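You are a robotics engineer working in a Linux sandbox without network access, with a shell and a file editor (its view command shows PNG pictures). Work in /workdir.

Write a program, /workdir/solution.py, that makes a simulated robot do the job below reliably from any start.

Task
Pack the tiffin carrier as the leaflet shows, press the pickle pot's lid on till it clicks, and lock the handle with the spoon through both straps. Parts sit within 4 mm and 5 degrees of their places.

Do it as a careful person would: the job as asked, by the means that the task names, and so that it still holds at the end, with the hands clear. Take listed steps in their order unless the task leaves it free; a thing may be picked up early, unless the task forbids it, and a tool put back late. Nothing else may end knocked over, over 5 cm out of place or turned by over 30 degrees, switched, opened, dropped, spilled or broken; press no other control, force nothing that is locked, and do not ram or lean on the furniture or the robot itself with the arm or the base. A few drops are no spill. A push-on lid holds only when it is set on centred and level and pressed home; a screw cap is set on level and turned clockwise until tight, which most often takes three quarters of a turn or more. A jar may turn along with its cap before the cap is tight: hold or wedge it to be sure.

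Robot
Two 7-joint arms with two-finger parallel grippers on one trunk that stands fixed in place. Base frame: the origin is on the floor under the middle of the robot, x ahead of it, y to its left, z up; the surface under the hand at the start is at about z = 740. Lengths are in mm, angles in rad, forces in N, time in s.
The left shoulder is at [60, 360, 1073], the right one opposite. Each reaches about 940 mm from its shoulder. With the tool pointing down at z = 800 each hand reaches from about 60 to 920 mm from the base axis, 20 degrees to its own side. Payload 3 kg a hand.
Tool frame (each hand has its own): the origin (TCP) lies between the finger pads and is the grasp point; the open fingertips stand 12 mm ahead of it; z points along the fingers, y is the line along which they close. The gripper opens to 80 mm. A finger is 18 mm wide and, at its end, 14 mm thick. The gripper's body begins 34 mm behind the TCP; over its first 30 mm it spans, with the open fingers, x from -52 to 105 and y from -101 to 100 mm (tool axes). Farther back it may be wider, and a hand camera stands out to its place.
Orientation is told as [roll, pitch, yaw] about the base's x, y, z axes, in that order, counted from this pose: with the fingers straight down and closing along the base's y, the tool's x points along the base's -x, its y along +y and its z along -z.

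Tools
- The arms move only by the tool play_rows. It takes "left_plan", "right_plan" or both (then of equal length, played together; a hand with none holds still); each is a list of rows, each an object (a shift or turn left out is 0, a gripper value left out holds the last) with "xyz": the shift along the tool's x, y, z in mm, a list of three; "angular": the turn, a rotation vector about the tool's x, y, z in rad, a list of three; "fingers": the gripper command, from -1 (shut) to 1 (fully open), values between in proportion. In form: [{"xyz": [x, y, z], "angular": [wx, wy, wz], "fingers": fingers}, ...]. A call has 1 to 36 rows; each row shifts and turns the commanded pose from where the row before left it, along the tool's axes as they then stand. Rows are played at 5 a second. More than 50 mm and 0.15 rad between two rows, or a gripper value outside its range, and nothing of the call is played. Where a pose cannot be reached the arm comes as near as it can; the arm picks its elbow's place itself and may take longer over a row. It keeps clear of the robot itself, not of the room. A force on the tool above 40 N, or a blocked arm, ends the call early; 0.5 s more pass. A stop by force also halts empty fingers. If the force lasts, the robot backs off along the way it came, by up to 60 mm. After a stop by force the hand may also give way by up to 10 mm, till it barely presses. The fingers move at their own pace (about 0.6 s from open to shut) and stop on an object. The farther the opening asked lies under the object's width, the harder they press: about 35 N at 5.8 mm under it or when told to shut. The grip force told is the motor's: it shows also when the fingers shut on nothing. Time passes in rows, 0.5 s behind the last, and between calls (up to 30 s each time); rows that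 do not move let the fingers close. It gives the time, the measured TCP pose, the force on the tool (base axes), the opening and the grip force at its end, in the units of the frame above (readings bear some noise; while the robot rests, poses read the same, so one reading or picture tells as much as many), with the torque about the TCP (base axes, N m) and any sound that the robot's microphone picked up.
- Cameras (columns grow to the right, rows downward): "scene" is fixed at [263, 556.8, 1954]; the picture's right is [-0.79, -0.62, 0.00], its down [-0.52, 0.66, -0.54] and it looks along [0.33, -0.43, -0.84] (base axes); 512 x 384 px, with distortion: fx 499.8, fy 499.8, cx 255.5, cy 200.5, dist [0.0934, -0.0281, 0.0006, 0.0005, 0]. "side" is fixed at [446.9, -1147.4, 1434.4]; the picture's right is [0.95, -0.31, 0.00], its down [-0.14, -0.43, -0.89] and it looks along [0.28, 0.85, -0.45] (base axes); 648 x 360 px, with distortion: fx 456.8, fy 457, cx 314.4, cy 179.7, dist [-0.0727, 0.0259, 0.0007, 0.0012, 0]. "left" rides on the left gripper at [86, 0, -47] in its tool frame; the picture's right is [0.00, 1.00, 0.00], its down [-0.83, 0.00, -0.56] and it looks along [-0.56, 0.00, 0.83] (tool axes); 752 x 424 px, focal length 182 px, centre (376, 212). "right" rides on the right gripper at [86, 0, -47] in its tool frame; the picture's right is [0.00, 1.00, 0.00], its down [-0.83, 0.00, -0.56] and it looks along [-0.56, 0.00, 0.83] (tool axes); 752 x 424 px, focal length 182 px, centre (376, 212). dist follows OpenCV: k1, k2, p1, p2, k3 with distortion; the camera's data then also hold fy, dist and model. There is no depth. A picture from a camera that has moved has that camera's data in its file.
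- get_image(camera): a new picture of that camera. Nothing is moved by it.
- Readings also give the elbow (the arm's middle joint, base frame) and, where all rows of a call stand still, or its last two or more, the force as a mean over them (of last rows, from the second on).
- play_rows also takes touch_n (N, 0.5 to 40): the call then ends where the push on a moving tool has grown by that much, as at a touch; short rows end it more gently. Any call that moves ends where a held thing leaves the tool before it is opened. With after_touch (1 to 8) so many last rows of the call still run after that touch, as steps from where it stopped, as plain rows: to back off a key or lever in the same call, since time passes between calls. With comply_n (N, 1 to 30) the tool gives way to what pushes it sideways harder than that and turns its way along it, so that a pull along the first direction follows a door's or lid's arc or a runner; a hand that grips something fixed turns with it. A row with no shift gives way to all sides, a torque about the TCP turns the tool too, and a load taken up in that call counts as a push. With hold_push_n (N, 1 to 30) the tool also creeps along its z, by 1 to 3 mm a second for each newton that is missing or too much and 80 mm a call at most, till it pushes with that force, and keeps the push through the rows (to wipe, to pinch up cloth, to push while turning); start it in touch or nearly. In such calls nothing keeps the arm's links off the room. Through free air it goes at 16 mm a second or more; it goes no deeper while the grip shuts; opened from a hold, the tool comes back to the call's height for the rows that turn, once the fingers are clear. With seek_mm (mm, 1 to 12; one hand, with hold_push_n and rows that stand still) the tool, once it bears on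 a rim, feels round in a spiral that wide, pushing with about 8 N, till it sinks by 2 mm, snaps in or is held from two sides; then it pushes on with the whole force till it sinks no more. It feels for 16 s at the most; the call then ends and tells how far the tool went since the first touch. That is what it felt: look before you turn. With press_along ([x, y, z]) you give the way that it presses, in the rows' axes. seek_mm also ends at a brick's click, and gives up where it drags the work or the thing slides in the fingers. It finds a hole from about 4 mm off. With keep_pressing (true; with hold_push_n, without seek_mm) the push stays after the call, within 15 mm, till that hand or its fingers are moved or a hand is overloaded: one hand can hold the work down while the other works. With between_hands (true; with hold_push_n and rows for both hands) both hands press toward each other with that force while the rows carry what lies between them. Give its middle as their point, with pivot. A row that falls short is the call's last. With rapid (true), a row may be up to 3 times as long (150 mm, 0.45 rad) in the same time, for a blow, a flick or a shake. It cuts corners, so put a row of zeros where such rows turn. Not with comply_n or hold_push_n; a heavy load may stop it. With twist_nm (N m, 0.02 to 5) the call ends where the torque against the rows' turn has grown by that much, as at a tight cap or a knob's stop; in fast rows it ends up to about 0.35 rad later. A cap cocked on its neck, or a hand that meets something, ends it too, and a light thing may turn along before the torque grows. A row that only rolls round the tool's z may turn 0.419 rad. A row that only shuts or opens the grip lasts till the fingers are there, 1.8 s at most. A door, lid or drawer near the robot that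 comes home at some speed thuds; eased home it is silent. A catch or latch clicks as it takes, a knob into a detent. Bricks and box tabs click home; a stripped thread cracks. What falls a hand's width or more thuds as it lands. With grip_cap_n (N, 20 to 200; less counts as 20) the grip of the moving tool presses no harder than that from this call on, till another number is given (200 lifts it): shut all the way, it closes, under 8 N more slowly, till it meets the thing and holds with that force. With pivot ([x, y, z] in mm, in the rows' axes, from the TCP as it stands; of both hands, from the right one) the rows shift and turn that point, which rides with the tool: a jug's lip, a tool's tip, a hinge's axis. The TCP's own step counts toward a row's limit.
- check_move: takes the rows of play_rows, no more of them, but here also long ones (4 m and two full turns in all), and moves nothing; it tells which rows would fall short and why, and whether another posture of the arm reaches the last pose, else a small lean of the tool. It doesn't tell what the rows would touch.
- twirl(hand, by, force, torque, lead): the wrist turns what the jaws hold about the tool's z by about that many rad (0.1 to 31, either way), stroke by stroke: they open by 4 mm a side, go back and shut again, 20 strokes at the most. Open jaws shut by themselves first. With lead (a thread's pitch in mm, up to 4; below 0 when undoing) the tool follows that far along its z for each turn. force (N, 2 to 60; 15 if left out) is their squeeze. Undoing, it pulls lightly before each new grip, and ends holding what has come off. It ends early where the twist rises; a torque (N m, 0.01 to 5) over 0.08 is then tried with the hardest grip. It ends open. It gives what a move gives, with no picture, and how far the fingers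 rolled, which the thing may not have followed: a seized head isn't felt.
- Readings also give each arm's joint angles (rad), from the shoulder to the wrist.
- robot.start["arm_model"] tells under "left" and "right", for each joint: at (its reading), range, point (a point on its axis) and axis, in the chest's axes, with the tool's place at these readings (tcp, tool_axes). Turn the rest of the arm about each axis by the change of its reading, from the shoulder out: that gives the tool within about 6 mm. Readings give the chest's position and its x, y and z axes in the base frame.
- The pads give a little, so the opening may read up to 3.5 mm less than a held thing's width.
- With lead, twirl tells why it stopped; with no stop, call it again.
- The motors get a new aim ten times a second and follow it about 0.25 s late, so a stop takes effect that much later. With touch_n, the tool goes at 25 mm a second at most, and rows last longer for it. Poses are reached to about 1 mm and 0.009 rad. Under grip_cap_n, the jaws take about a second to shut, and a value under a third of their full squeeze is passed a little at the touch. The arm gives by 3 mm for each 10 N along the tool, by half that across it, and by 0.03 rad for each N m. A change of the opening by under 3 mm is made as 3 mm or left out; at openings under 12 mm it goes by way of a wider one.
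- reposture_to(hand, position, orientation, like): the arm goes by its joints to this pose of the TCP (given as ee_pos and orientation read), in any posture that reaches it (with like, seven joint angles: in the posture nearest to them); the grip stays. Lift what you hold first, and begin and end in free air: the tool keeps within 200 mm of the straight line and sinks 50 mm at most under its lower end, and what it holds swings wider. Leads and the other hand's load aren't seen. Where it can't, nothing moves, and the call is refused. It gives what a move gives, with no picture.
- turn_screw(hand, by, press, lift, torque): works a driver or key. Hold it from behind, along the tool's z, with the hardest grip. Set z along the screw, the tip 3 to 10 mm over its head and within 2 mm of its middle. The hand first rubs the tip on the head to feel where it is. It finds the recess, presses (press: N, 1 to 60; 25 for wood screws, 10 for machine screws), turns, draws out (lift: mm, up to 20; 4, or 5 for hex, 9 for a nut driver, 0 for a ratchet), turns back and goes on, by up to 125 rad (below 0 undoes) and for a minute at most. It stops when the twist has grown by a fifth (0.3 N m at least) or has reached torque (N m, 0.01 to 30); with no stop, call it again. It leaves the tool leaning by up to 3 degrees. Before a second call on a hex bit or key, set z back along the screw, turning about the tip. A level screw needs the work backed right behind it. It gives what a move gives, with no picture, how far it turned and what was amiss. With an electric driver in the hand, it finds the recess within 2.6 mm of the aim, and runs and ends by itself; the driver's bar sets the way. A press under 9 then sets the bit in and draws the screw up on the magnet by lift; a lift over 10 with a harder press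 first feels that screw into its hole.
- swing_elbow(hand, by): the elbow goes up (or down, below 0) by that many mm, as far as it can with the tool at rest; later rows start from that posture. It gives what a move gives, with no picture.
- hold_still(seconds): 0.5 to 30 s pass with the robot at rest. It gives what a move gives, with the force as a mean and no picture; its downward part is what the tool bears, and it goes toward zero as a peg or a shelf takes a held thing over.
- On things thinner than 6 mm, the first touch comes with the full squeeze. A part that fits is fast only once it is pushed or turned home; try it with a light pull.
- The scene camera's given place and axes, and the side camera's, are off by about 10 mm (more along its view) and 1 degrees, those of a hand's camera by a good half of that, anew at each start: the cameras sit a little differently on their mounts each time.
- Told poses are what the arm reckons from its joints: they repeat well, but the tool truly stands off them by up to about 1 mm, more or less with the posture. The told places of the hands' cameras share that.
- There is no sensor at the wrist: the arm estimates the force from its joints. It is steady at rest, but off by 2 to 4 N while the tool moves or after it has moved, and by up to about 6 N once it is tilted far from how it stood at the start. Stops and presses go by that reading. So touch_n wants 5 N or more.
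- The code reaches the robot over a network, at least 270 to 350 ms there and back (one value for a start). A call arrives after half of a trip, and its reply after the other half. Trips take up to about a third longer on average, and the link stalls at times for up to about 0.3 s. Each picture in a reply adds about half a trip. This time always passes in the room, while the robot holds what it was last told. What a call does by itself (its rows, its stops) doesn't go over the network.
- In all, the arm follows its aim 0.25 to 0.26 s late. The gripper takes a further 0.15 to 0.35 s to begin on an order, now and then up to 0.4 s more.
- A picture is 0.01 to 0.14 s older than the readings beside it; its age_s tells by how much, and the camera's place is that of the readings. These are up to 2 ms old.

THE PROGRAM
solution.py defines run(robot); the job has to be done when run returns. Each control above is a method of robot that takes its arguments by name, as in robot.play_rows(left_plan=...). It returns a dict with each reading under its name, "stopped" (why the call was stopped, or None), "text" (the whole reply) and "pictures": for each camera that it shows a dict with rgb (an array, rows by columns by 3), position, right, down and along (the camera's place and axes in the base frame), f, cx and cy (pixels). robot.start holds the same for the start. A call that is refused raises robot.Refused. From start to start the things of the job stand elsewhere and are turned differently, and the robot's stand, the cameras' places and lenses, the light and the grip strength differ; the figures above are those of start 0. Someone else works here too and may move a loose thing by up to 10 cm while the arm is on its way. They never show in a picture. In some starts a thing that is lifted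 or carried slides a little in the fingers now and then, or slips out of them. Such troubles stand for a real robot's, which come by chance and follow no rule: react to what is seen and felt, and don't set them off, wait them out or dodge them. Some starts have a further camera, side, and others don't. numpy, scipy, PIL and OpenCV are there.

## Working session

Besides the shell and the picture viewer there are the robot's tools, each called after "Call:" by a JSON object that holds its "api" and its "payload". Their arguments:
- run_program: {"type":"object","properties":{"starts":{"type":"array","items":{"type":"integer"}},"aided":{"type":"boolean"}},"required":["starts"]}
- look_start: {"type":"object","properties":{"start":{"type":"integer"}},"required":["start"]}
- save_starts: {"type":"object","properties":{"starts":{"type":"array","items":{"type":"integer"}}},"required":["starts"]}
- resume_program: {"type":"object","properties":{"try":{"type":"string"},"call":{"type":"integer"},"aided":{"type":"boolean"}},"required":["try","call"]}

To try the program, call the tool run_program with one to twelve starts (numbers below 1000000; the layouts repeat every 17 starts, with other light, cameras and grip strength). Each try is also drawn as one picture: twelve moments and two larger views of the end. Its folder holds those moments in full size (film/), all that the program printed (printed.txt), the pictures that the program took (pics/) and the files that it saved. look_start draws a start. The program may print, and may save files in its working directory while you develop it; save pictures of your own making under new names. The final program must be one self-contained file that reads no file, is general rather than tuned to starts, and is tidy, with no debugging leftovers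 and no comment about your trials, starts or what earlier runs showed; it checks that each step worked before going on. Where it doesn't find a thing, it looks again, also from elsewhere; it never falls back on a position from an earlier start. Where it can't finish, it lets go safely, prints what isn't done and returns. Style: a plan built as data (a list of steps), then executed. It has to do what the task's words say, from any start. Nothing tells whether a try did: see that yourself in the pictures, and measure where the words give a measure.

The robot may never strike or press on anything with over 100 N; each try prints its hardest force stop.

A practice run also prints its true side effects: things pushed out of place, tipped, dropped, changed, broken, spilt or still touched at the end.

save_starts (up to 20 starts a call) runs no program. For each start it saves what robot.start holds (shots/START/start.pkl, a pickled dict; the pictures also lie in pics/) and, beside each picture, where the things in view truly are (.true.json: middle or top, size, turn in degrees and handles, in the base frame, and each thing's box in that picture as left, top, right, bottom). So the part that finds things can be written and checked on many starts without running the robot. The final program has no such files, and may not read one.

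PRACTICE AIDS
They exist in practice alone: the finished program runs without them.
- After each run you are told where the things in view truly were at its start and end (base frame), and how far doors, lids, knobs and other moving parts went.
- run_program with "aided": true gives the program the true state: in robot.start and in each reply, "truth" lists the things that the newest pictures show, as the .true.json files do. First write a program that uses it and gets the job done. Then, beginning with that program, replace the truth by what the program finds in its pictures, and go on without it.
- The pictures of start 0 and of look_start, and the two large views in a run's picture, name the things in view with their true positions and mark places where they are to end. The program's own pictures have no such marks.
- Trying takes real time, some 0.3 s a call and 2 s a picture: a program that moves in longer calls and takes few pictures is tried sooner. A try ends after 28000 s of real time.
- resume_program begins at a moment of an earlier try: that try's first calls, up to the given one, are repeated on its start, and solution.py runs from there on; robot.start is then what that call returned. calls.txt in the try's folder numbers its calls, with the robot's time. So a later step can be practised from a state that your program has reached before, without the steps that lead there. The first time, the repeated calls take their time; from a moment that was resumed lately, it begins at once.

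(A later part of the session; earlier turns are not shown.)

```bash
cd /workdir && awk '/===== 5/,/===== 6/' runs/019_start15/log.txt | cut -c1-190 | grep -v gauge | head -62; echo;  awk '/===== 8/,/===== 9/' runs/019_start15/log.txt | cut -c1-190 | head -22
```

```text
[159 280s] ===== 5 set the pickle pot in the salad tin
[159 280s] TAKE pickle pot left lean -0.0 cost 2.5 to [725.  164.9 846. ] y-50.6 t0.0
[162 284s]    take pot d [ 0.8  0.1 -1.2] [0. 0. 0.] 0.98/106 [604.6 440.5 738.8] y10.0 t0.0 TRUE [604, 440, 754] z740 y58 t0
[164 286s]    take pot d [-0.1  0.1 -1.1] [0. 0. 0.] 0.99/214 [604.5 440.6 738.9] y10.0 t0.0 TRUE [604, 440, 754] z740 y58 t0
[166 290s]    take pot d [-0.4 -0.1 -0.4] [0. 0. 0.] 0.99/320 [604.1 440.5 739.6] y10.0 t0.0 TRUE [604, 440, 754] z740 y58 t0
[170 295s]    held [ 0.   0.3 -1.4] [-0.4 -0.  -0. ] 0.82/70 disp1.6 o40.3 at [604.5 441.3 754.5] y10.0 t0.3 TRUE [603, 440, 768] z754 y58 t0
[171 300s]    HEARD thud
[171 300s]    STOP stopped in row 17 (left hand): the held thing left the tool; the comma [795.6, 272.9, 919.5] [419.3, -450.2, 1078.0]
[171 300s] TROUBLE a move ended early (stopped in row 17 (left hand): the held thing left the tool; the commanded pose is now the measured one)
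[183 317s]  detect pickle pot [797.2 311.9 741. ] y0.0 t0.0 0.58/191 TRUE [797, 311, 754] z740 y18 t0
[183 317s] TAKE pickle pot left lean -0.0 cost 2.5 to [725.  164.9 846. ] y-50.6 t0.0
[186 321s]    take pot d [ 0.2 -0.2 -1.1] [0. 0. 0.] 1.00/108 [797.5 311.8 738.9] y10.0 t0.0 TRUE [797, 311, 754] z740 y18 t0
[188 323s]    take pot d [-0.  -0.2 -0.9] [0. 0. 0.] 1.00/216 [797.5 311.6 739.1] y10.0 t0.0 TRUE [797, 311, 754] z740 y18 t0
[189 327s]    STOP stopped in row 9 (left hand): the arm was blocked (forearm on somethin [802.9, 311.3, 776.9] [419.3, -450.1, 1078.0]
[189 327s] TROUBLE the pickle pot could not be reached
[198 341s]  detect pickle pot [797.7 311.3 740.1] y0.0 t0.0 0.66/218 TRUE [797, 311, 754] z740 y18 t0
[198 341s] TAKE pickle pot left lean -0.0 cost 2.5 to [725.  164.9 846. ] y-50.6 t0.0
[201 346s]    take pot d [-0.   0.5 -1.2] [0. 0. 0.] 1.00/108 [797.6 311.7 738.8] y10.0 t0.0 TRUE [797, 311, 754] z740 y18 t0
[203 348s]    take pot d [-0.2 -0.  -0.7] [0. 0. 0.] 0.99/215 [797.4 311.6 739.3] y10.0 t0.0 TRUE [797, 311, 754] z740 y18 t0
[204 351s]    STOP stopped in row 9 (left hand): the arm was blocked (forearm on somethin [802.2, 311.6, 776.7] [419.3, -450.1, 1078.0]
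[204 351s] TROUBLE the pickle pot could not be reached
[213 366s]  detect pickle pot [797.5 311.3 740.1] y0.0 t0.0 0.66/220 TRUE [797, 311, 754] z740 y18 t0
[213 366s] TAKE pickle pot left lean -0.0 cost 2.5 to [725.  164.9 846. ] y-50.6 t0.0
[216 370s]    take pot d [ 0.   0.4 -1.1] [0. 0. 0.] 1.00/108 [797.5 311.7 738.9] y10.0 t0.0 TRUE [797, 311, 754] z740 y18 t0
[218 372s]    take pot d [-0.1 -0.  -1.1] [0. 0. 0.] 1.00/216 [797.4 311.7 738.9] y10.0 t0.0 TRUE [797, 311, 754] z740 y18 t0
[220 376s]    take pot d [-0.4 -0.1 -0.3] [0. 0. 0.] 0.98/318 [797.  311.5 739.7] y10.0 t0.0 TRUE [797, 311, 754] z740 y18 t0
[224 381s]    held [ -3.3   0.1 -11.8] [-0.1 -0.1 -0. ] 0.90/65 disp12.3 o36.1 at [797.8 311.4 754.4] y10.0 t0.2 TRUE [792, 310, 758] z744 y18 t0
[224 381s] TROUBLE the pickle pot has slid in the fingers
[227 384s]    held [-0.2  0.   0.1] [-0.   0.1  0. ] 0.91/66 disp0.3 o36.1 at [796.6 311.6 754.3] y10.0 t0.2 TRUE [795, 310, 770] z756 y18 t0
[229 389s]    STOP stopped in row 12 (left hand): the force on the tool changed by as muc [800.1, 311.6, 775.3] [419.7, -450.3, 1077.9]
[235 395s]    locate pot d [-1.  -0.  -0.7] [ 0.3  0.4 -0. ] 1.00/214 [796.  311.3 739.3] y10.0 t0.5 TRUE [796, 311, 754] z740 y18 t0
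[237 399s] TAKE pickle pot left lean -0.0 cost 2.6 to [725.  164.9 846. ] y-50.6 t0.0
[240 402s]    take pot d [ 0.4  0.1 -0.9] [0. 0. 0.] 0.98/106 [796.4 311.5 739.1] y20.0 t0.0 TRUE [796, 311, 754] z740 y18 t0
[242 404s]    take pot d [-0.1 -0.1 -0.5] [0. 0. 0.] 0.97/210 [796.4 311.4 739.5] y20.0 t0.0 TRUE [796, 311, 754] z740 y18 t0
[244 407s]    take pot d [ 0.1  0.  -0.8] [0. 0. 0.] 0.99/320 [796.5 311.4 739.2] y20.0 t0.0 TRUE [796, 311, 754] z740 y18 t0
[245 409s]    STOP stopped in row 1 (left hand): the arm was blocked; the commanded pose  [801.5, 311.5, 775.3] [419.6, -450.1, 1078.0]
[248 412s]    held [ -3.3   0.1 -11.5] [ 0. -0. -0.] 0.92/65 disp12.0 o36.1 at [802.2 312.  763.1] y20.1 t0.6 TRUE [797, 309, 767] z753 y17 t0
[248 412s] TROUBLE the pickle pot has slid in the fingers
[251 416s]    held [-0.2 -0.   0.1] [0.  0.2 0. ] 0.92/66 disp0.3 o36.1 at [795.9 312.  754.3] y10.0 t0.3 TRUE [794, 311, 770] z756 y7 t0
[253 421s]    STOP stopped in row 12 (left hand): the force on the tool changed by as muc [799.8, 310.6, 774.9] [419.7, -450.2, 1077.9]
[259 427s]    locate pot d [-0.6 -0.7 -1.2] [ 0.4  0.1 -0. ] 1.00/215 [795.9 310.7 738.8] y10.0 t0.4 TRUE [795, 310, 754] z740 y7 t0
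[261 430s] TAKE pickle pot left lean -0.0 cost 2.6 to [725.  164.9 846. ] y-50.6 t0.0
[264 434s]    take pot d [-0.  -0.2 -1.3] [0. 0. 0.] 0.98/106 [796.  310.4 738.7] y20.0 t0.0 TRUE [795, 310, 754] z740 y7 t0
[266 436s]    take pot d [-0.2 -0.  -0.6] [0. 0. 0.] 0.96/209 [795.9 310.4 739.4] y20.0 t0.0 TRUE [795, 310, 754] z740 y7 t0
[267 440s]    STOP stopped in row 9 (left hand): the arm was blocked (forearm on somethin [796.7, 310.1, 772.3] [419.5, -450.2, 1078.0]
[267 440s] TROUBLE the pickle pot could not be reached
[276 454s]  detect pickle pot [795.8 310.  740.4] y0.0 t0.0 0.66/222 TRUE [795, 310, 754] z740 y7 t0
[276 454s] TAKE pickle pot left lean -0.0 cost 2.6 to [725.  164.9 846. ] y-50.6 t0.0
[279 458s]    take pot d [ 0.4  0.5 -1. ] [0. 0. 0.] 1.00/108 [796.  310.6 739. ] y20.0 t0.0 TRUE [795, 310, 754] z740 y7 t0
[281 460s]    take pot d [-0.1 -0.3 -1. ] [0. 0. 0.] 1.00/216 [795.9 310.3 739. ] y20.0 t0.0 TRUE [795, 310, 754] z740 y7 t0
[283 464s]    take pot d [-0.3  0.  -0.6] [0. 0. 0.] 0.99/320 [795.7 310.2 739.4] y20.0 t0.0 TRUE [795, 310, 754] z740 y7 t0
[287 469s]    held [-1.7  0.1 -5.9] [ 0.1  0.1 -0. ] 0.86/70 disp6.2 o39.7 at [795.9 310.2 753.9] y19.7 t0.2 TRUE [793, 309, 763] z749 y8 t0
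[287 469s] TROUBLE the pickle pot has slid in the fingers
[290 472s]    held [ 0.5  0.  -0.3] [ 0.1 -0.1 -0. ] 0.84/69 disp0.6 o39.7 at [795.8 310.3 754.6] y10.2 t0.3 TRUE [795, 309, 769] z755 y-1 t0
[292 478s]    STOP stopped in row 12 (left hand): the force on the tool changed by as muc [796.8, 309.9, 770.1] [419.9, -450.1, 1077.9]
[298 484s]    locate pot d [-0.2  0.1 -0.9] [ 0.2  0.2 -0. ] 0.99/215 [795.4 310.3 739.1] y10.0 t0.3 TRUE [795, 310, 754] z740 y-1 t0
[300 487s] TAKE pickle pot left lean -0.0 cost 2.6 to [725.  164.9 846. ] y-50.6 t0.0
[303 491s]    take pot d [ 0.4  0.1 -0.9] [0. 0. 0.] 1.00/108 [795.8 310.5 739.1] y20.0 t0.0 TRUE [795, 310, 754] z740 y-1 t0
[305 493s]    take pot d [ 0.  -0.2 -1. ] [0. 0. 0.] 0.98/212 [795.9 310.3 739. ] y20.0 t0.0 TRUE [795, 310, 754] z740 y-1 t0
[307 496s]    take pot d [-0.2 -0.  -0.7] [0. 0. 0.] 0.99/322 [795.7 310.2 739.3] y20.0 t0.0 TRUE [795, 310, 754] z740 y-1 t0
[311 502s]    held [-2.   0.1 -5.6] [-0.2  0.2 -0. ] 0.86/71 disp6.0 o39.9 at [795.7 311.3 754.7] y20.0 t0.3 TRUE [793, 310, 764] z750 y-1 t0
[313 507s]    held [0.  0.1 0.1] [ 0.  -0.3 -0. ] 0.67/58 disp0.2 o39.9 at [779.9 208.3 946.7] y-50.2 t0.2 TRUE [778, 209, 962] z948 y-71 t0

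[386 608s] ===== 8 lay the tiffin lid on the salad tin
[386 608s] TAKE tiffin lid left lean -0.0 cost 0.0 to [725.  164.9 882. ] y-50.6 t0.0
[389 613s]    take lid d [-1.5  0.8  0.4] [0. 0. 0.] 1.00/132 [620.6 -97.1 740.4] y-40.0 t0.0 TRUE [620, -98, 754] z740 y-94 t0
[391 615s]    take lid d [ 0.  -0.1 -0.3] [0. 0. 0.] 1.00/264 [620.6 -97.2 739.7] y-40.0 t0.0 TRUE [620, -98, 754] z740 y-94 t0
[393 618s]    take lid d [ 0.   0.  -0.5] [0. 0. 0.] 0.96/355 [620.6 -97.2 739.5] y-40.0 t0.0 TRUE [620, -98, 754] z740 y-94 t0
[397 623s]    held [ 0.3 -0.1 -0.9] [ 0.1 -0.1  0. ] 0.93/76 disp1.0 o27.2 at [621.3 -97.1 753.8] y-39.9 t0.2 TRUE [621, -98, 768] z753 y-94 t0
[399 628s]    held [ 0.1 -0.1 -0.3] [-0.2  0.2 -0. ] 0.72/57 disp0.6 o27.2 at [669.7 120.3 947.6] y-50.4 t0.3 TRUE [669, 119, 962] z948 y-104 t0
[399 628s]    gauge outline d [ 2.7 -1.6 -0.9] [ 0.   0.  -2.7] 0.19/44 [726.7 167.5 739.1] y86.7 t0.0 TRUE [727, 170, 837] z740 y-98 t0
[399 628s] TROUBLE the frame is not where it was
[402 634s]    held [-0.1  0.1  0.3] [ 0.2 -0.2  0. ] 0.90/74 disp0.6 o27.2 at [619.9 -97.7 755.2] y-40.4 t0.3 TRUE [620, -99, 770] z756 y-94 t0
[404 638s]    STOP stopped in row 11 (left hand): the force on the tool changed by as muc [620.8, -97.6, 764.7] [419.7, -450.2, 1077.9]
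[410 644s]    locate lid d [ 0.1 -0.  -0.5] [ 0.1 -0.3 -0. ] 1.00/259 [620.7 -97.3 739.5] y-40.0 t0.3 TRUE [620, -98, 754] z740 y-93 t0
[419 660s]  detect frame [728.2 171.2 739.9] y82.0 t0.0 0.69/710 TRUE [727, 170, 837] z740 y-98 t0
[419 660s] TAKE tiffin lid left lean -0.0 cost 0.1 to [728.2 171.2 882. ] y-58.0 t0.0
[422 670s]    take lid d [-0.  -0.1  0.2] [0. 0. 0.] 1.00/132 [620.6 -97.3 740.2] y-40.0 t0.0 TRUE [620, -98, 754] z740 y-93 t0
[424 672s]    take lid d [-0.2  0.1 -0.4] [0. 0. 0.] 1.00/264 [620.5 -97.1 739.6] y-40.0 t0.0 TRUE [620, -98, 754] z740 y-93 t0
[426 676s]    take lid d [ 0.1 -0.1 -0.5] [0. 0. 0.] 0.99/360 [620.5 -97.2 739.5] y-40.0 t0.0 TRUE [620, -98, 754] z740 y-93 t0
[430 681s]    held [ 0.2 -0.1 -0.9] [ 0.2  0.1 -0. ] 0.91/75 disp1.2 o27.0 at [621.4 -97.  754.5] y-39.8 t0.4 TRUE [621, -98, 768] z754 y-93 t0
[431 684s]    STOP stopped in row 5 (left hand): the held thing left the tool; the comman [636.1, -21.6, 822.1] [419.7, -449.7, 1078.0]
[431 684s] TROUBLE a move ended early (stopped in row 5 (left hand): the held thing left the tool; the commanded pose is now the measured one)
[444 706s]  detect tiffin lid [629.8 -72.8 739.9] y0.0 t0.0 1.00/397 TRUE [629, -72, 754] z740 y-95 t0
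[444 706s] TAKE tiffin lid left lean -0.0 cost 0.1 to [728.2 171.2 882. ] y-58.0 t0.0
```

```bash
cd /workdir; wc -l src/*.py; cat src/00_head.py src/10_geometry.py src/30_arm.py
```

```text
   17 src/00_head.py
   91 src/10_geometry.py
  254 src/20_vision.py
  100 src/25_calibration.py
  169 src/30_arm.py
  268 src/40_parts.py
  132 src/45_finding.py
  271 src/50_planning.py
   79 src/55_ways.py
  467 src/60_packer.py
   33 src/70_plan.py
 1881 total
"""Pack a tiffin carrier with two arms.

The job is a list of steps (PLAN, at the end of the file).  Every step looks
for its part, takes it, measures how it lies in the fingers, sets it in its
place and looks at the result.  Lengths are in mm and angles in rad; a pose is
a 4 x 4 matrix in the robot's base frame.
"""
import contextlib
import copy
import itertools
from dataclasses import dataclass, field, replace

import cv2
import numpy as np
from scipy.optimize import least_squares
from scipy.spatial.transform import Rotation

# ---------------------------------------------------------------- geometry

X, Y, Z = np.eye(3)
TOOL_DOWN = np.diag([-1.0, 1.0, -1.0])


def rad(degrees):
    return np.radians(degrees)


def wrap(angle, period=2 * np.pi):
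    return (angle + period / 2) % period - period / 2


def norm(v):
    return np.linalg.norm(v, axis=-1)


def unit(v):
    return v / np.maximum(norm(v), 1e-9)[..., None]


def heading(angle):
    """The level unit vector (or vectors) at this angle from the base's x."""
    angle = np.asarray(angle, float)
    return np.stack([np.cos(angle), np.sin(angle), np.zeros_like(angle)], -1)


def rotation(vector):
    return cv2.Rodrigues(np.asarray(vector, float))[0]


def rotation_vector(matrix):
    return Rotation.from_matrix(matrix[:3, :3]).as_rotvec()


def pose(position=(0, 0, 0), axes=np.eye(3)):
    result = np.eye(4)
    result[:3, :3] = axes
    result[:3, 3] = position
    return result


def upright(position, yaw=0.0):
    return pose(position, rotation(yaw * Z))


def tool_pose(position, yaw=0.0, lean=0.0):
    """Fingers down, camera facing along yaw; lean > 0 points the fingers that way too."""
    return pose(position, rotation(yaw * Z) @ rotation(-lean * Y) @ TOOL_DOWN)


def inverse(a):
    return pose(-a[:3, :3].T @ a[:3, 3], a[:3, :3].T)


def carry(a, points):
    return np.asarray(points, float) @ a[:3, :3].T + a[:3, 3]


def shifted(a, offset):
    return pose(a[:3, 3] + offset, a[:3, :3])


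def nudged(a, step):
    """Pose a after a small shift and turn (six numbers) in its own axes."""
    return a @ pose(step[:3], rotation(step[3:6]))


def turned_copies(place, turns):
    return np.array([place @ upright((0, 0, 0), 2 * np.pi * k / turns) for k in range(turns)])


def yaw_of(a):
    return np.arctan2(a[1, 0], a[0, 0])


def tilt_of(a):
    return np.arccos(np.clip(a[2, 2], -1, 1))


def gap(a, b):
    """Distance and angle between two poses."""
    return norm(a[:3, 3] - b[:3, 3]), norm(rotation_vector(inverse(a) @ b))


def between(a, b, share):
    turn = rotation_vector(inverse(a) @ b)
    return pose(a[:3, 3] + share * (b[:3, 3] - a[:3, 3]), a[:3, :3] @ rotation(share * turn))


# ---------------------------------------------------------------- arms

WRIST_BACK, WRIST_OFFSET, ARM_LENGTH = 207.0, 88.0, 719.0
WRIST_RANGE = (-3.648, 2.077)
FINGERTIP = 10.5


class Trouble(Exception):
    """A step did not go as it should have."""


@dataclass
class Pace:
    """The longest shift and turn of one row."""
    shift: float
    turn: float


BRISK, STEADY, SLOW, CREEP = Pace(45, 0.135), Pace(26, 0.09), Pace(6, 0.03), Pace(1.2, 0.01)


def in_rows(start, end):
    """The way to a pose in as few rows as the robot takes."""
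    distance, angle = gap(start, end)
    count = int(max(distance / 49.5, angle / 0.148)) + 1
    return [between(start, end, (k + 1) / count) for k in range(count)]


def easing(rows):
    """The shares of a way that are done after each row; the first row and the last are shorter."""
    steps = np.ones(int(np.ceil(rows)) + 1 if rows > 1 else 1)
    steps[[0, -1]] = 0.5
    return np.cumsum(steps) / steps.sum()


def tool_yaw(tools):
    return np.arctan2(-tools[..., 0, 1], tools[..., 1, 1])


class Arm:
    """One arm with its gripper and its camera."""

    def __init__(self, robot, name):
        self.robot, self.name = robot, name
        self.side = 1 if name == "left" else -1
        start = self.reading = robot.start
        self.shoulder = np.add(start["chest position"],
                               np.dot(start["arm_model"][name]["point"][0], start["chest axes"]))
        self.home = tool_pose((420, self.side * 450, 1080))
        self.posture = start[name + "_joint angles"]
        self.mount = NOMINAL_MOUNT
        self.aim = self.tool
        self.sounds = ""

    # What the arm can do.

    def wrist(self, tools):
        """Where the wrist stands, as near to the shoulder as may be, for tool poses."""
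        axis = tools[..., :3, 2]
        flange = tools[..., :3, 3] - WRIST_BACK * axis
        away = flange - self.shoulder
        return flange - WRIST_OFFSET * unit(away - axis * np.sum(away * axis, -1, keepdims=True))

    def spare_reach(self, tools):
        return ARM_LENGTH - norm(self.wrist(tools) - self.shoulder)

    def wrist_turn(self, tools):
        """The last joint's angle for tool poses, and how far that is from its limits."""
        axis = tools[..., :3, 2]
        outward = tools[..., :3, 3] - WRIST_BACK * axis - self.wrist(tools)
        turn = self.side * np.arctan2(-np.sum(outward * tools[..., :3, 1], -1),
                                      -np.sum(outward * tools[..., :3, 0], -1))
        middle, half = np.mean(WRIST_RANGE), np.ptp(WRIST_RANGE) / 2
        off_middle = wrap(turn - middle)
        return middle + off_middle, half - np.abs(off_middle)

    def swing(self, start, end):
        """The turn about the vertical from one tool pose to another that the last joint allows."""
        def yaw(tool):
            away = tool[:3, 3] - self.shoulder
            return np.arctan2(away[1], away[0]) + self.side * self.wrist_turn(tool)[0]
        rough = yaw(end) - yaw(start)
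        return rough + wrap(tool_yaw(end) - tool_yaw(start) - rough)

    def leg(self, start, end, pace):
        """Poses, one for each row, that lead straight from start to end."""
        swing = self.swing(start, end)
        if gap(start, end)[1] < 0.3 and abs(swing) > np.pi:
            swing = wrap(swing)
        unswung = pose(end[:3, 3], rotation(-swing * Z) @ end[:3, :3])
        distance, lean = gap(start, unswung)
        poses = []
        for share in easing(max(distance / pace.shift, (abs(swing) + lean) / pace.turn)):
            at = between(start, unswung, share)
            poses.append(pose(at[:3, 3], rotation(share * swing * Z) @ at[:3, :3]))
        return poses

    # What the arm tells.

    @property
    def tool(self):
        axes = Rotation.from_euler("xyz", self.reading[self.name + "_orientation"]).as_matrix()
        return pose(self.reading[self.name + "_ee_pos"], axes @ TOOL_DOWN)

    @property
    def opening(self):
        return self.reading[self.name + "_opening"]

    @property
    def squeeze(self):
        return self.reading[self.name + "_grasp_force"]

    def look(self):
        """A new view.  Its camera's place tells the tool's pose best, so moves go on from that."""
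        reply = self.robot.get_image(camera=self.name)
        self.sounds += reply.get("heard") or ""
        view = View(reply["pictures"][self.name], self.mount, self.opening)
        self.aim = view.tool
        return view

    # What the arm does.

    def play(self, poses, opening=None, **options):
        """Go through these poses, one a row.  Returns why the arm stopped early, or None."""
        poses = [step for a, b in zip([self.aim] + poses, poses) for step in in_rows(a, b)]
        for first in range(0, len(poses), 36):
            rows = []
            for target in poses[first:first + 36]:
                step = inverse(self.aim) @ target
                rows.append({"xyz": step[:3, 3].tolist(), "angular": rotation_vector(step).tolist()})
                self.aim = target
            if opening is not None and first == 0:
                rows[0]["fingers"] = float(np.clip(opening / 40 - 1, -1, 1))
            try:
                self.reading = self.robot.play_rows(**{self.name + "_plan": rows}, **options)
            except self.robot.Refused as refusal:
                self.aim = self.tool
                raise Trouble(f"the {self.name} arm refused a move: {refusal}") from None
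            self.sounds += self.reading.get("heard") or ""
            distance, angle = gap(self.aim, self.tool)
            if self.reading["stopped"] or distance > 12 or angle > 0.06:
                self.aim = self.tool
                return self.reading["stopped"] or "fell short"
        return None

    def move(self, *targets, pace=BRISK, **options):
        poses = []
        for target in targets:
            poses += self.leg(poses[-1] if poses else self.aim, target, pace)
        return self.play(poses, **options)

    def unwind(self):
        """At home: bring the elbow back up, if it has wandered aside."""
        joints = self.reading[self.name + "_joint angles"]
        if max(abs(joints[0]), abs(joints[2])) > 0.9:
            with contextlib.suppress(self.robot.Refused):
                self.reading = self.robot.reposture_to(hand=self.name, position=self.home[:3, 3].tolist(),
                                                       orientation=[0, 0, 0], like=self.posture)
                self.aim = self.tool

    def set_opening(self, opening):
        """Open or shut the fingers.  A jolt may halt them, so the order is given till they rest."""
        for attempt in range(5):
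            before = self.opening
            stopped = self.play([self.aim], opening)
            if attempt and not stopped and abs(self.opening - before) < 0.3:
                break
```

```bash
cd /workdir; cat src/40_parts.py src/50_planning.py
```

```text
# ---------------------------------------------------------------- the parts
# A part's own frame has its origin under its middle and z up.  The frame's
# straps, the handle's plate and the spoon's stem lie along x.

TIN_RADIUS, TIN_HEIGHT = 57.5, 52.0
STRAP_AT, STRAP_TOP = 60.6, 194.7
SLOT_LOW, SLOT_HIGH = 174.0, 181.5
BOWL_AT, SPOON_TIP, SPOON_TRAVEL = 78.0, -100.0, 168.0
STEEL, HOLLOW = dict(contrast=1, layer="white"), dict(contrast=-1, layer="white")
RED, BLUE = dict(contrast=1, layer="red"), dict(contrast=1, layer="blue")


def facing(edges, eye, low=-1.0, high=1.0):
    """The part of a circle whose outward side is turned so far toward the eye."""
    toward = np.sum(edges.outward * unit((eye - edges.points) * (1, 1, 0)), 1)
    return edges.only((toward >= low) & (toward <= high))


def rod_outline(start, end, radius, eye, **look):
    start, end = np.asarray(start, float), np.asarray(end, float)
    axis = unit(end - start)
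    to_eye = eye - start - axis * np.dot(eye - start, axis)
    near = min(radius / max(norm(to_eye), 1e-6), 0.99)
    across = np.cross(axis, unit(to_eye)) * np.sqrt(1 - near ** 2)
    sides = [near * unit(to_eye) + sign * across for sign in (-1, 1)]
    return [line(start + radius * side, end + radius * side, side, **look) for side in sides]


def silhouette(cloud, eye, count, **look):
    """The outline of a convex cloud of points, evenly spread as the eye sees it."""
    sight = cloud - eye
    axes = np.linalg.svd(sight.mean(0)[None])[2]
    flat = sight @ axes[1:].T / (sight @ axes[0])[:, None]
    hull = cv2.convexHull(flat.astype(np.float32), returnPoints=False)[:, 0]
    corners = cloud[np.r_[hull, hull[0]]]
    length = np.r_[0, np.cumsum(norm(np.diff(unit(corners - eye), axis=0)))]
    marks = np.interp(np.linspace(0, length[-1], count, endpoint=False), length, np.arange(len(corners)))
    sides = np.diff(corners, axis=0)[marks.astype(int)]
    points = corners[marks.astype(int)] + (marks % 1)[:, None] * sides
    outward = unit(np.cross(sides, points - eye))
    outward *= np.sign(np.sum(outward * (points - cloud.mean(0)), 1))[:, None]
    return Edges(points, unit(sides), outward, **look)


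def not_behind(edges, eye, inside):
    """The points whose line of sight doesn't pass through the space that inside() tells."""
    depth = np.arange(3.0, 150.0, 3.0)[None, :, None]
    sight = edges.points[:, None] + depth * unit(eye - edges.points)[:, None]
    return edges.only(~inside(sight).any(1))


def in_drum(radius, low, high):
    return lambda p: (norm(p[..., :2]) < radius) & (p[..., 2] > low) & (p[..., 2] < high)


def tin_outline(eye):
    return [circle(TIN_RADIUS, 50.9, **STEEL), circle(54.7, 50.5, **HOLLOW)]


def lid_outline(eye):
    rim = not_behind(circle(TIN_RADIUS, 8.3, **STEEL), eye, in_drum(15, 10, 29))
    knob = dict(weight=2, **HOLLOW)
    return ([rim, facing(circle(13.6, 26.8, 30, **HOLLOW), eye, high=-0.1), facing(circle(13.6, 13, 40, **knob), eye, 0.3)]
            + rod_outline((0, 0, 15), (0, 0, 25), 13.6, eye, **knob))


def pot_outline(eye):
    return [facing(circle(19.7, 27.4, 60, **STEEL), eye, high=-0.3), circle(17.7, 27.4, 60, **HOLLOW),
            facing(circle(22.2, 1.2, 60, weight=0.5, **STEEL), eye, low=0.3)]


def pot_lid_outline(eye):
    return [facing(circle(23.6, 10.8, 72, **BLUE), eye, high=0.0), facing(circle(23.5, 0, 72, **BLUE), eye, low=0.15)]


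def handle_outline(eye):
    top, edges = 3.4, []
    for sign in (-1, 1):
        end = top if sign * eye[0] < 71 else 0.5
        edges += [line((-69, sign * 19, top), (69, sign * 19, top), sign * Y, 3, **STEEL),
                  line((sign * 71, -17, end), (sign * 71, 17, end), sign * X, **STEEL)]
        if sign * eye[0] > 57.3:
            edges.append(line((sign * 64, -11, top), (sign * 64, 11, top), -sign * X, **STEEL))
        if sign * eye[0] < 64:
            edges.append(line((sign * 57.3, -11, top), (sign * 57.3, 11, top), sign * X, **STEEL))

    def in_grip(p):
        return (np.abs(p[..., 0]) < 46) & (np.hypot(p[..., 1], p[..., 2] - 42) < 10)

    grip = np.vstack([drum(8, -40, 40), drum(6.3, -42, 42)])[:, ::-1] + 42 * Z
    return [not_behind(part, eye, in_grip) for part in edges] + [silhouette(grip, eye, 90, weight=1.5, **RED)]


def spoon_outline(eye):
    """The spoon's origin lies on the upper face of its stem."""
    angles = np.linspace(-2.6, 2.6, 44)
    bowl = Edges((22.1, 15, 0) * heading(angles) + (BOWL_AT, 0, 0.4),
                 unit((22.1, 15, 0) * heading(angles + np.pi / 2)), heading(angles), **STEEL)
    edges = [bowl, line((SPOON_TIP, -1, 0), (SPOON_TIP, 1, 0), -X, 1, weight=2, **STEEL)]
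    for sign in (-1, 1):
        edges += [line((-88, sign * 5, 0), (53, sign * 5, 0), sign * Y, 3, **STEEL),
                  line((-99, sign * 2, 0), (-91, sign * 4.7, 0), sign * Y, 1.5, **STEEL)]
    return edges


def strap_outline(eye, sign, low):
    """One strap from this height up.  Its flanks mirror the room, but its narrow top faces are bright."""
    corners = [(-11.8, low), (-11.8, 185), (-4.5, STRAP_TOP), (4.5, STRAP_TOP), (11.8, 185), (11.8, low)]
    front = 1.5 * np.sign(eye[0] - sign * STRAP_AT)
    edges = []
    for a, b in zip(corners, corners[1:]):
        a, b = np.array([sign * STRAP_AT, *a]), np.array([sign * STRAP_AT, *b])
        along = unit(b - a)
        outward = np.cross(X, along)
        turned_to_eye = np.dot(outward, unit(eye - a))
        if outward[2] > 0.1 and turned_to_eye > 0.2:
            edges += [line(a + along + x * X, b - along + x * X, x * X, count=7, weight=2, **STEEL)
                      for x in (-1.5, 1.5)]
        else:
            face = -front if turned_to_eye > 0 else front
            edges.append(line(a + along + face * X, b - along + face * X, outward + face * X / 3,
                              6 if norm(b - a) > 30 else 2, weight=0.6))
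    return edges


def frame_outline(eye, filled=0.0, low=14.0):
    """Edges of the frame, filled with tins up to a height; the straps from low upward."""
    base = facing(circle(62.0, 4.0, 120, **STEEL), eye, low=0.05 if filled else -1)
    edges = [base.only(np.abs(base.points[:, 1]) > 14)] + strap_outline(eye, -1, low) + strap_outline(eye, 1, low)
    return [not_behind(part, eye, in_drum(TIN_RADIUS + 0.5, 8, filled)) for part in edges] if filled else edges


def leaflet_outline(eye):
    """The leaflet is a tent of card.  Its origin lies in the middle of its front edge."""
    edges = [line((0, -205, 1), (0, 205, 1), -X, 8, **STEEL)]
    for sign in (-1, 1):
        foot, ridge = np.array([0, sign * 210, 0]), np.array([96, sign * 210, 265])
        knee = foot + 0.15 * (ridge - foot)
        edges += [line(foot, knee, sign * Y, 4, weight=2, **STEEL), line(knee, ridge, sign * Y, 10)]
    return edges


@dataclass
class Solid:
    """An upright column with a rounded, oblong footprint."""
    place: np.ndarray
    half: tuple
    rounding: float
    top: float

    def at(self, place):
        return Solid(place @ self.place, self.half, self.rounding, self.top)

    @property
    def summit(self):
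        return self.place[2, 3] + self.top

    def offsets(self, points):
        """How far points lie beside the column, and how far above it."""
        x, y, z = np.moveaxis(points - self.place[:3, 3], -1, 0)
        cos, sin = np.cos(yaw_of(self.place)), np.sin(yaw_of(self.place))
        along, across = np.abs(cos * x + sin * y) - self.half[0], np.abs(cos * y - sin * x) - self.half[1]
        return np.hypot(np.maximum(along, 0), np.maximum(across, 0)) - self.rounding, z - self.top

    def distance(self, points):
        beside, above = self.offsets(points)
        return np.hypot(np.maximum(beside, 0), np.maximum(above, 0)) + np.minimum(np.maximum(beside, above), 0)

    def underside(self):
        """Points spread over the footprint."""
        reach = np.add(self.half, self.rounding)
        grid = box_corners(*(np.linspace(-r, r, int(r / 9) + 2) for r in reach), (0,))
        over = np.maximum(np.abs(grid[:, :2]) - self.half, 0)
        grid[:, :2] -= np.sign(grid[:, :2]) * unit(over) * np.maximum(norm(over) - self.rounding, 0)[:, None]
        return carry(self.place, grid)


def column(radius, top, half=(0, 0), at=(0, 0, 0)):
    return Solid(pose(at), half, radius, top)


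@dataclass
class Hold:
    """A way to hold a part: the tool's pose in the part's frame and what speaks against it."""
    grip: np.ndarray
    cost: float = 0.0


LEANS = {0: 0, -12: 0.3, -24: 1.8, -36: 4, 12: 6}


def holds(point, yaws, leans=LEANS, rolls={0: 0}):
    """Holds at a point.  Leans, and rolls about the part's x, are given in degrees with their cost."""
    return [Hold(pose(point, rotation(rad(roll) * X)) @ tool_pose((0, 0, 0), rad(yaw), rad(lean)),
                 leans[lean] + rolls[roll]) for yaw, lean, roll in itertools.product(yaws, leans, rolls)]


@dataclass(eq=False)
class Part:
    name: str
    outline: callable
    solids: list
    turns: int                  # in how many turns about z it looks the same
    holds: list = None
    width: float = None         # between the shut fingers
    gape: float = None          # opening of the fingers round it
    seat: np.ndarray = None     # its place in the frame
    hue: float = None           # of the food in it, in degrees

    def body(self):
        """Convex clouds of points that span the part."""
        return [np.vstack([solid.underside(), solid.underside() + solid.top * Z]) for solid in self.solids]


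ROUND = 36


def tin(name, seat, hue):
    return Part(name, tin_outline, [column(TIN_RADIUS, TIN_HEIGHT)], ROUND,
                holds((0, 56, 49.5), (0, 180)), 3.5, 26, pose(seat * Z), hue)


FRAME = Part("frame", frame_outline,
             [column(62, 10)] + [column(0, STRAP_TOP, (1.5, 12), (x, 0, 0)) for x in (-STRAP_AT, STRAP_AT)], 2,
             holds((STRAP_AT, 0, 175), (90, -90)), 3, 30)
RICE, CURRY, SALAD = tin("rice tin", 4, 46), tin("curry tin", 50, 12), tin("salad tin", 96, 80)
POT = Part("pickle pot", pot_outline, [column(22, 28)], ROUND,
           holds((0, 0, 25), (0,)), 44, 53, pose(106 * Z))
POT_LID = Part("pot lid", pot_lid_outline, [column(24, 11)], ROUND,
               holds((0, 0, 12.5), (0,)), 46.5, 60, pose(127.5 * Z))
LID = Part("tiffin lid", lid_outline, [column(TIN_RADIUS, 12), column(14, 28)], ROUND,
           holds((0, 0, 24.5), (0,)), 27, 46, pose(142 * Z))
HANDLE = Part("handle", handle_outline, [column(0, 4, (71, 19)), column(8, 50, (36, 9))], 2,
              holds((0, 0, 38.5), (0,), {-12: 0, 0: 0.5, -24: 1.5}, {0: 0, -14: 2, 14: 2, -28: 6, 28: 6}), 15, 36, pose(170 * Z))
SPOON = Part("spoon", spoon_outline, [column(5, 1, (95, 0)), column(15, 1, (7, 0), (BOWL_AT, 0, 0))], 1,
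             holds((BOWL_AT, 0, 0), (180,), {15: 0, 22: 0.2}), 27.5, 46, pose((12, 0, 177)))
SPOON_REST = column(0, 18, (60, 16))
SPOON_OVER_REST = 20.5
LEAFLET = Part("leaflet", leaflet_outline,
               [column(0, 53 * (k + 1), (96 - 19 * k, 210), (96, 0, 0)) for k in range(5)], 1)
TINS = [RICE, CURRY, SALAD]
CONTENTS = TINS + [POT, POT_LID, LID, HANDLE, SPOON]


def carrier_outline(packed, low=14.0):
    """The outline of the frame with these parts in it: straps, base and the uppermost tin or lid."""
    tiers = [part for part in TINS + [LID] if part in packed]

    def outline(eye):
        if not tiers:
            return frame_outline(eye, 0, low)
        top = tiers[-1]
        edges = [edges.at(top.seat) for edges in top.outline(eye - top.seat[:3, 3])]
        return edges + frame_outline(eye, top.seat[2, 3] + top.solids[0].top - 3, low)

    return outline


def top_outline(eye):
    """The straps' heads over the packed tins."""
    return frame_outline(eye, 150, 150)


def spoon_pose(frame, tip):
    """The spoon in line with the slots, its tip at this x of the frame."""
    return frame @ pose((tip - SPOON_TIP, 0, (SLOT_LOW + SLOT_HIGH) / 2 + 0.5))


# ---------------------------------------------------------------- room for the hands

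def balls(radius, xs, ys, zs):
    centres = box_corners(xs, ys, zs)
    return np.column_stack([centres, np.full(len(centres), radius)])


HAND = np.vstack([balls(12, (-10, 10), np.linspace(-91, 91, 11), (-46, -70)),
                  balls(16, (-12, 12), np.linspace(-87, 87, 8), (-94,)),
                  balls(10, (-46,), (-8, 8), (-51, -68)),
                  balls(20, (92,), (0,), (-60,)), balls(9, (66,), (0,), (-72,)), balls(9, (46,), (0,), (-81,)),
                  balls(48, (0,), (0,), (-150, -200)), balls(25, (0,), (-68, 68), (-132,))])
NOTHING = np.zeros((0, 4))


def finger_balls(*openings):
    return np.vstack([balls(7, (-3, 3), (-opening / 2 - y, opening / 2 + y), (z,))
                      for opening in openings for y, z in ((7.3, 3.5), (11, -8), (19, -22))])


def placed(shape, tools):
    """Centres and radii of balls given in the tool's frame, for an array of tool poses."""
    centres = np.einsum("nij,kj->nki", tools[:, :3, :3], shape[:, :3]) + tools[:, None, :3, 3]
    return centres, shape[:, 3]


def arm_balls(arm, tools, more=NOTHING):
    """Balls that cover hand, wrist and forearm, and more that ride with the tool."""
    centres, radii = placed(np.vstack([HAND, more]), tools)
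    wrist = arm.wrist(tools)
    forearm = wrist[:, None] + np.array([0, 80, 160, 240])[:, None] * unit(arm.shoulder - wrist)[:, None]
    return np.concatenate([centres, forearm], 1), np.r_[radii, 68, 60, 55, 55]


def clearance(centres, radii, solids, table=-np.inf, ample=60.0):
    """For each pose, the least distance of its balls from the solids and the table."""
    least = np.minimum((centres[..., 2] - radii - table).min(1), ample)
    middles = centres.mean(0)
    spread = norm(centres - middles).max(0) + radii
    for solid in solids:
        near = (solid.distance(middles) - spread < ample) & (centres[..., 2].min(0) - radii < solid.summit + ample)
        if near.any():
            least = np.minimum(least, (solid.distance(centres[:, near]) - radii[near]).min(1))
    return least


def shortfall(margin, least, ample):
    """No cost with an ample margin, more the smaller it is, and no way under the least."""
    return np.where(margin < least, np.inf, 8 * (np.maximum(ample - margin, 0) / (ample - least)) ** 2)


def within_reach(arm, tool, spare=8.0):
    """The pose, drawn toward the shoulder as far as it must be."""
    for _ in range(2):
        lack = max(spare - arm.spare_reach(tool), 0)
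        tool = shifted(tool, lack * unit((arm.shoulder - arm.wrist(tool)) * (1, 1, 0)))
    return tool


def raised(place, height):
    return shifted(place, max(height - place[2, 3], 0) * Z)


def stance_cost(arm, tools, openings, around, under, table, rise=0.0):
    """How awkward each of these tool poses is.

    The fingers may touch the solids under the hand, but not those around it.
    The arm must also reach the pose that lies rise higher.
    """
    higher = tools.copy()
    higher[:, 2, 3] += rise
    turn, turn_left = arm.wrist_turn(tools)
    cost = (shortfall(np.minimum(arm.spare_reach(tools), arm.spare_reach(higher)), 8, 45)
            + shortfall(turn_left, 0.3, 0.7) + 0.1 * turn ** 2)
    able = np.isfinite(cost)
    if able.any():
        room = np.minimum(clearance(*arm_balls(arm, tools[able]), around + under, table, 22),
                          clearance(*placed(finger_balls(*openings), tools[able]), around, ample=22))
        cost[able] += shortfall(room, 4, 22)
    return cost


def look_pose(point, distance, yaw, elevation):
    """The tool pose whose camera looks at a point along yaw, from that far and that high."""
    tool = tool_pose((0, 0, 0), yaw, np.pi / 2 - CAMERA_DIP - elevation)
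    camera = tool @ NOMINAL_MOUNT
    return shifted(tool, point - distance * camera[:3, 2] - camera[:3, 3])


# ---------------------------------------------------------------- choosing arms, holds and places

RELAY_COST = 10.0


@dataclass
class Transfer:
    """How an arm takes a part from one pose to another."""
    part: Part
    arm: Arm
    grip: np.ndarray
    source: np.ndarray
    target: np.ndarray
    cost: float


@dataclass
class Layout:
    """Where things are: the loose parts, those in the frame, and what only stands in the way."""
    table: float
    places: dict = field(default_factory=dict)
    packed: tuple = ()
    fixtures: list = field(default_factory=list)
    worktop: np.ndarray = None

    def moved(self, part, place):
        return replace(self, places={**self.places, part: place})

    def packing(self, part):
        return replace(self, packed=self.packed + (part,))

    def unpacking(self, part):
        return replace(self, packed=tuple(other for other in self.packed if other is not part))

    def seat(self, part):
        return self.places[FRAME] @ part.seat

    def place(self, part):
        return self.seat(part) if part in self.packed else self.places[part]

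    def solids_of(self, parts):
        return [solid.at(self.place(part)) for part in parts for solid in part.solids]

    def solids(self, *but):
        return self.fixtures + self.solids_of(part for part in self.places if part not in but)

    def in_frame(self, part, place):
        return part is not FRAME and norm((place - self.places[FRAME])[:2, 3]) < 20

    def stance(self, arm, part, grip, place):
        """Of a part's poses that look alike, the one in which the arm holds it best, and the cost."""
        places, below, rise, cost = turned_copies(place, part.turns), [], 30, 0
        if self.in_frame(part, place):
            below = [other for other in self.packed if other.turns == ROUND and other is not part]
            rise = max(self.table + STRAP_TOP + 12 - place[2, 3], rise)
            if part is SPOON:
                places = turned_copies(self.places[FRAME], 2) @ part.seat
                cost = stance_cost(arm, places @ pose(SPOON_TRAVEL * X) @ grip, [part.gape], self.solids(part), [],
                                   self.table)
        under = self.solids_of(below) + [solid.at(place) for solid in part.solids]
        cost += stance_cost(arm, places @ grip, (part.gape, part.width), self.solids(part, *below), under,
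                            self.table, rise)
        return places[cost.argmin()], cost.min()

    def transfer(self, arms, part, target):
        """The best way to bring a part straight to a target, or None."""
        best = None
        for hold, arm in itertools.product(sorted(part.holds, key=lambda hold: hold.cost), arms):
            limit = best.cost if best else np.inf
            if hold.cost >= limit:
                break
            end, cost = self.stance(arm, part, hold.grip, target)
            if hold.cost + cost < limit:
                source, more = self.stance(arm, part, hold.grip, self.places[part])
                if hold.cost + cost + more < limit:
                    best = Transfer(part, arm, hold.grip, source, end, hold.cost + cost + more)
        return best

    def free_spots(self, part, margin, step):
        """Points of the worktop where the part would stand that far from everything else, and how far."""
        radius = max(norm(solid.underside()[:, :2]).max() for solid in part.solids)
        (x0, y0), (x1, y1) = self.worktop.min(0), self.worktop.max(0)
        spots = box_corners(np.arange(x0, x1, step), np.arange(y0, y1, step), (self.table,))
        spots = spots[[cv2.pointPolygonTest(self.worktop, (x, y), True) > radius for x, y, _ in spots]]
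        room = clearance(spots[:, None], np.array([radius]), self.solids(part))
        return spots[room > margin], room[room > margin]

    def relay(self, arms, part):
        """A transfer to a free spot from which the part can then be packed, or None."""
        spots, room = self.free_spots(part, 20, 30)
        here, frame = self.places[part][:3, 3], self.places[FRAME][:3, 3]
        packer = min(arms, key=lambda arm: norm(arm.shoulder - frame))
        taker = min(arms, key=lambda arm: norm(arm.shoulder - here))
        promise = (sum(np.maximum(norm((spots - arm.shoulder)[:, :2]) - 700, 0) for arm in (packer, taker))
                   + np.maximum(60 - room, 0) + np.maximum(220 - norm(spots - frame), 0) + 0.1 * norm(spots - here))
        best = None
        for spot in spots[np.argsort(promise)[:6]]:
            for yaw in (0,) if part.turns == ROUND else (0, np.pi / 2):
                place = upright(spot, yaw)
                first = self.transfer(arms, part, place)
                second = first and self.moved(part, place).transfer(arms, part, self.seat(part))
                if second and (best is None or first.cost + second.cost + RELAY_COST < best.cost):
                    best = replace(first, cost=first.cost + second.cost + RELAY_COST)
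        return best

    def next_transfer(self, arms, part):
        """The next move toward packing a part: to its seat, or to a spot from which that is easier."""
        direct = self.transfer(arms, part, self.seat(part))
        if part is SPOON or (direct and direct.cost < RELAY_COST + 2):
            return direct
        return min(filter(None, (direct, self.relay(arms, part))), key=lambda move: move.cost, default=None)

    def watch_poses(self, arm, frame, along, holder, holder_tools):
        """Tool poses, low to high, from which an arm sees the spoon's way while the other one holds it."""
        point = carry(frame, (along, 0, SLOT_LOW))
        yaw = yaw_of(frame) + np.pi / 2 * np.sign(np.dot(frame[:3, 1], point - arm.shoulder))
        others, other_radii = arm_balls(holder, holder_tools, finger_balls(SPOON.gape))
        solids = self.solids(SPOON) + [column(20, SLOT_HIGH, (140, 0), (130, 0, 0)).at(frame)]
        poses = []
        for elevation in rad(np.array([10, 27, 45])):
            options = list(itertools.product((165, 200, 240), rad(np.arange(-45, 46, 15))))
            tools = np.array([look_pose(point, distance, yaw + turn, elevation) for distance, turn in options])
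            cost = (stance_cost(arm, tools, [80], solids, [], self.table)
                    + [(distance - 165) / 20 + 8 * turn ** 2 for distance, turn in options])
            centres, radii = arm_balls(arm, tools, finger_balls(80))
            for best in np.argsort(cost)[:np.isfinite(cost).sum()]:
                apart = norm(centres[best][None, :, None] - others[:, None]) - radii[:, None] - other_radii
                if apart.min() > 35:
                    poses.append(tools[best])
                    break
        return poses

    def locking_cost(self, arms):
        move = self.transfer(arms, SPOON, self.seat(SPOON))
        if not move:
            return 1000
        watcher = arms[move.arm is arms[0]]
        tools = np.array([move.target @ pose(back * X) @ move.grip for back in (0, SPOON_TRAVEL)])
        poses = self.watch_poses(watcher, move.target @ inverse(SPOON.seat), STRAP_AT, move.arm, tools)
        return 2 * move.cost + (500, 300, 15, 0)[len(poses)]

    def packing_cost(self, arms, limit=np.inf):
        """How awkward it is to pack what is left, with the frame where it stands."""
        layout, total = self, 0.0
        for part in CONTENTS[:-1]:
            if part not in self.packed and total < limit:
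                direct = layout.transfer(arms, part, layout.seat(part))
                if direct and direct.cost < RELAY_COST + 4:
                    total += direct.cost
                else:
                    total += min(direct.cost if direct else np.inf, RELAY_COST + 4 + layout.awkwardness(arms, part))
                layout = layout.packing(part)
        return total + layout.locking_cost(arms) if total < limit else total

    def awkwardness(self, arms, part):
        """The cost of taking a part up and of packing it, each in its own best way."""
        return sum(min(300, *(hold.cost + self.stance(arm, part, hold.grip, place)[1]
                              for hold in part.holds for arm in arms))
                   for place in (self.places[part], self.seat(part)))

    def frame_move(self, arms):
        """The transfer that brings the frame to where packing is easiest, or None if it may stay."""
        spots, room = self.free_spots(FRAME, 14, 10)
        bowl, across = carry(self.places[SPOON], BOWL_AT * X), self.places[SPOON][:3, 1]
        beside_bowl = spots - bowl - np.clip((spots - bowl) @ across, -90, 90)[:, None] * across
        far = np.sort([norm((spots - arm.shoulder)[:, :2]) for arm in arms], 0)
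        promise = (np.maximum(far[0] - 720, 0) + 0.5 * np.clip(far[1] - 740, 0, 120) + np.maximum(45 - room, 0)
                   + 3 * np.maximum(112 - norm(beside_bowl[:, :2]), 0)
                   + 0.05 * norm(spots - self.places[FRAME][:3, 3]))
        best, limit = None, self.packing_cost(arms) - RELAY_COST / 2
        for _ in range(min(14, len(spots))):
            spot = spots[promise.argmin()]
            promise = promise + 1000 * (norm(spots - spot) < 28)
            for yaw in rad(np.array([90, 70, 110])):
                move = self.transfer(arms, FRAME, upright(spot, yaw))
                if move:
                    cost = move.cost + self.moved(FRAME, move.target).packing_cost(arms, limit - move.cost)
                    if cost < limit:
                        best, limit = move, cost
        return best
```

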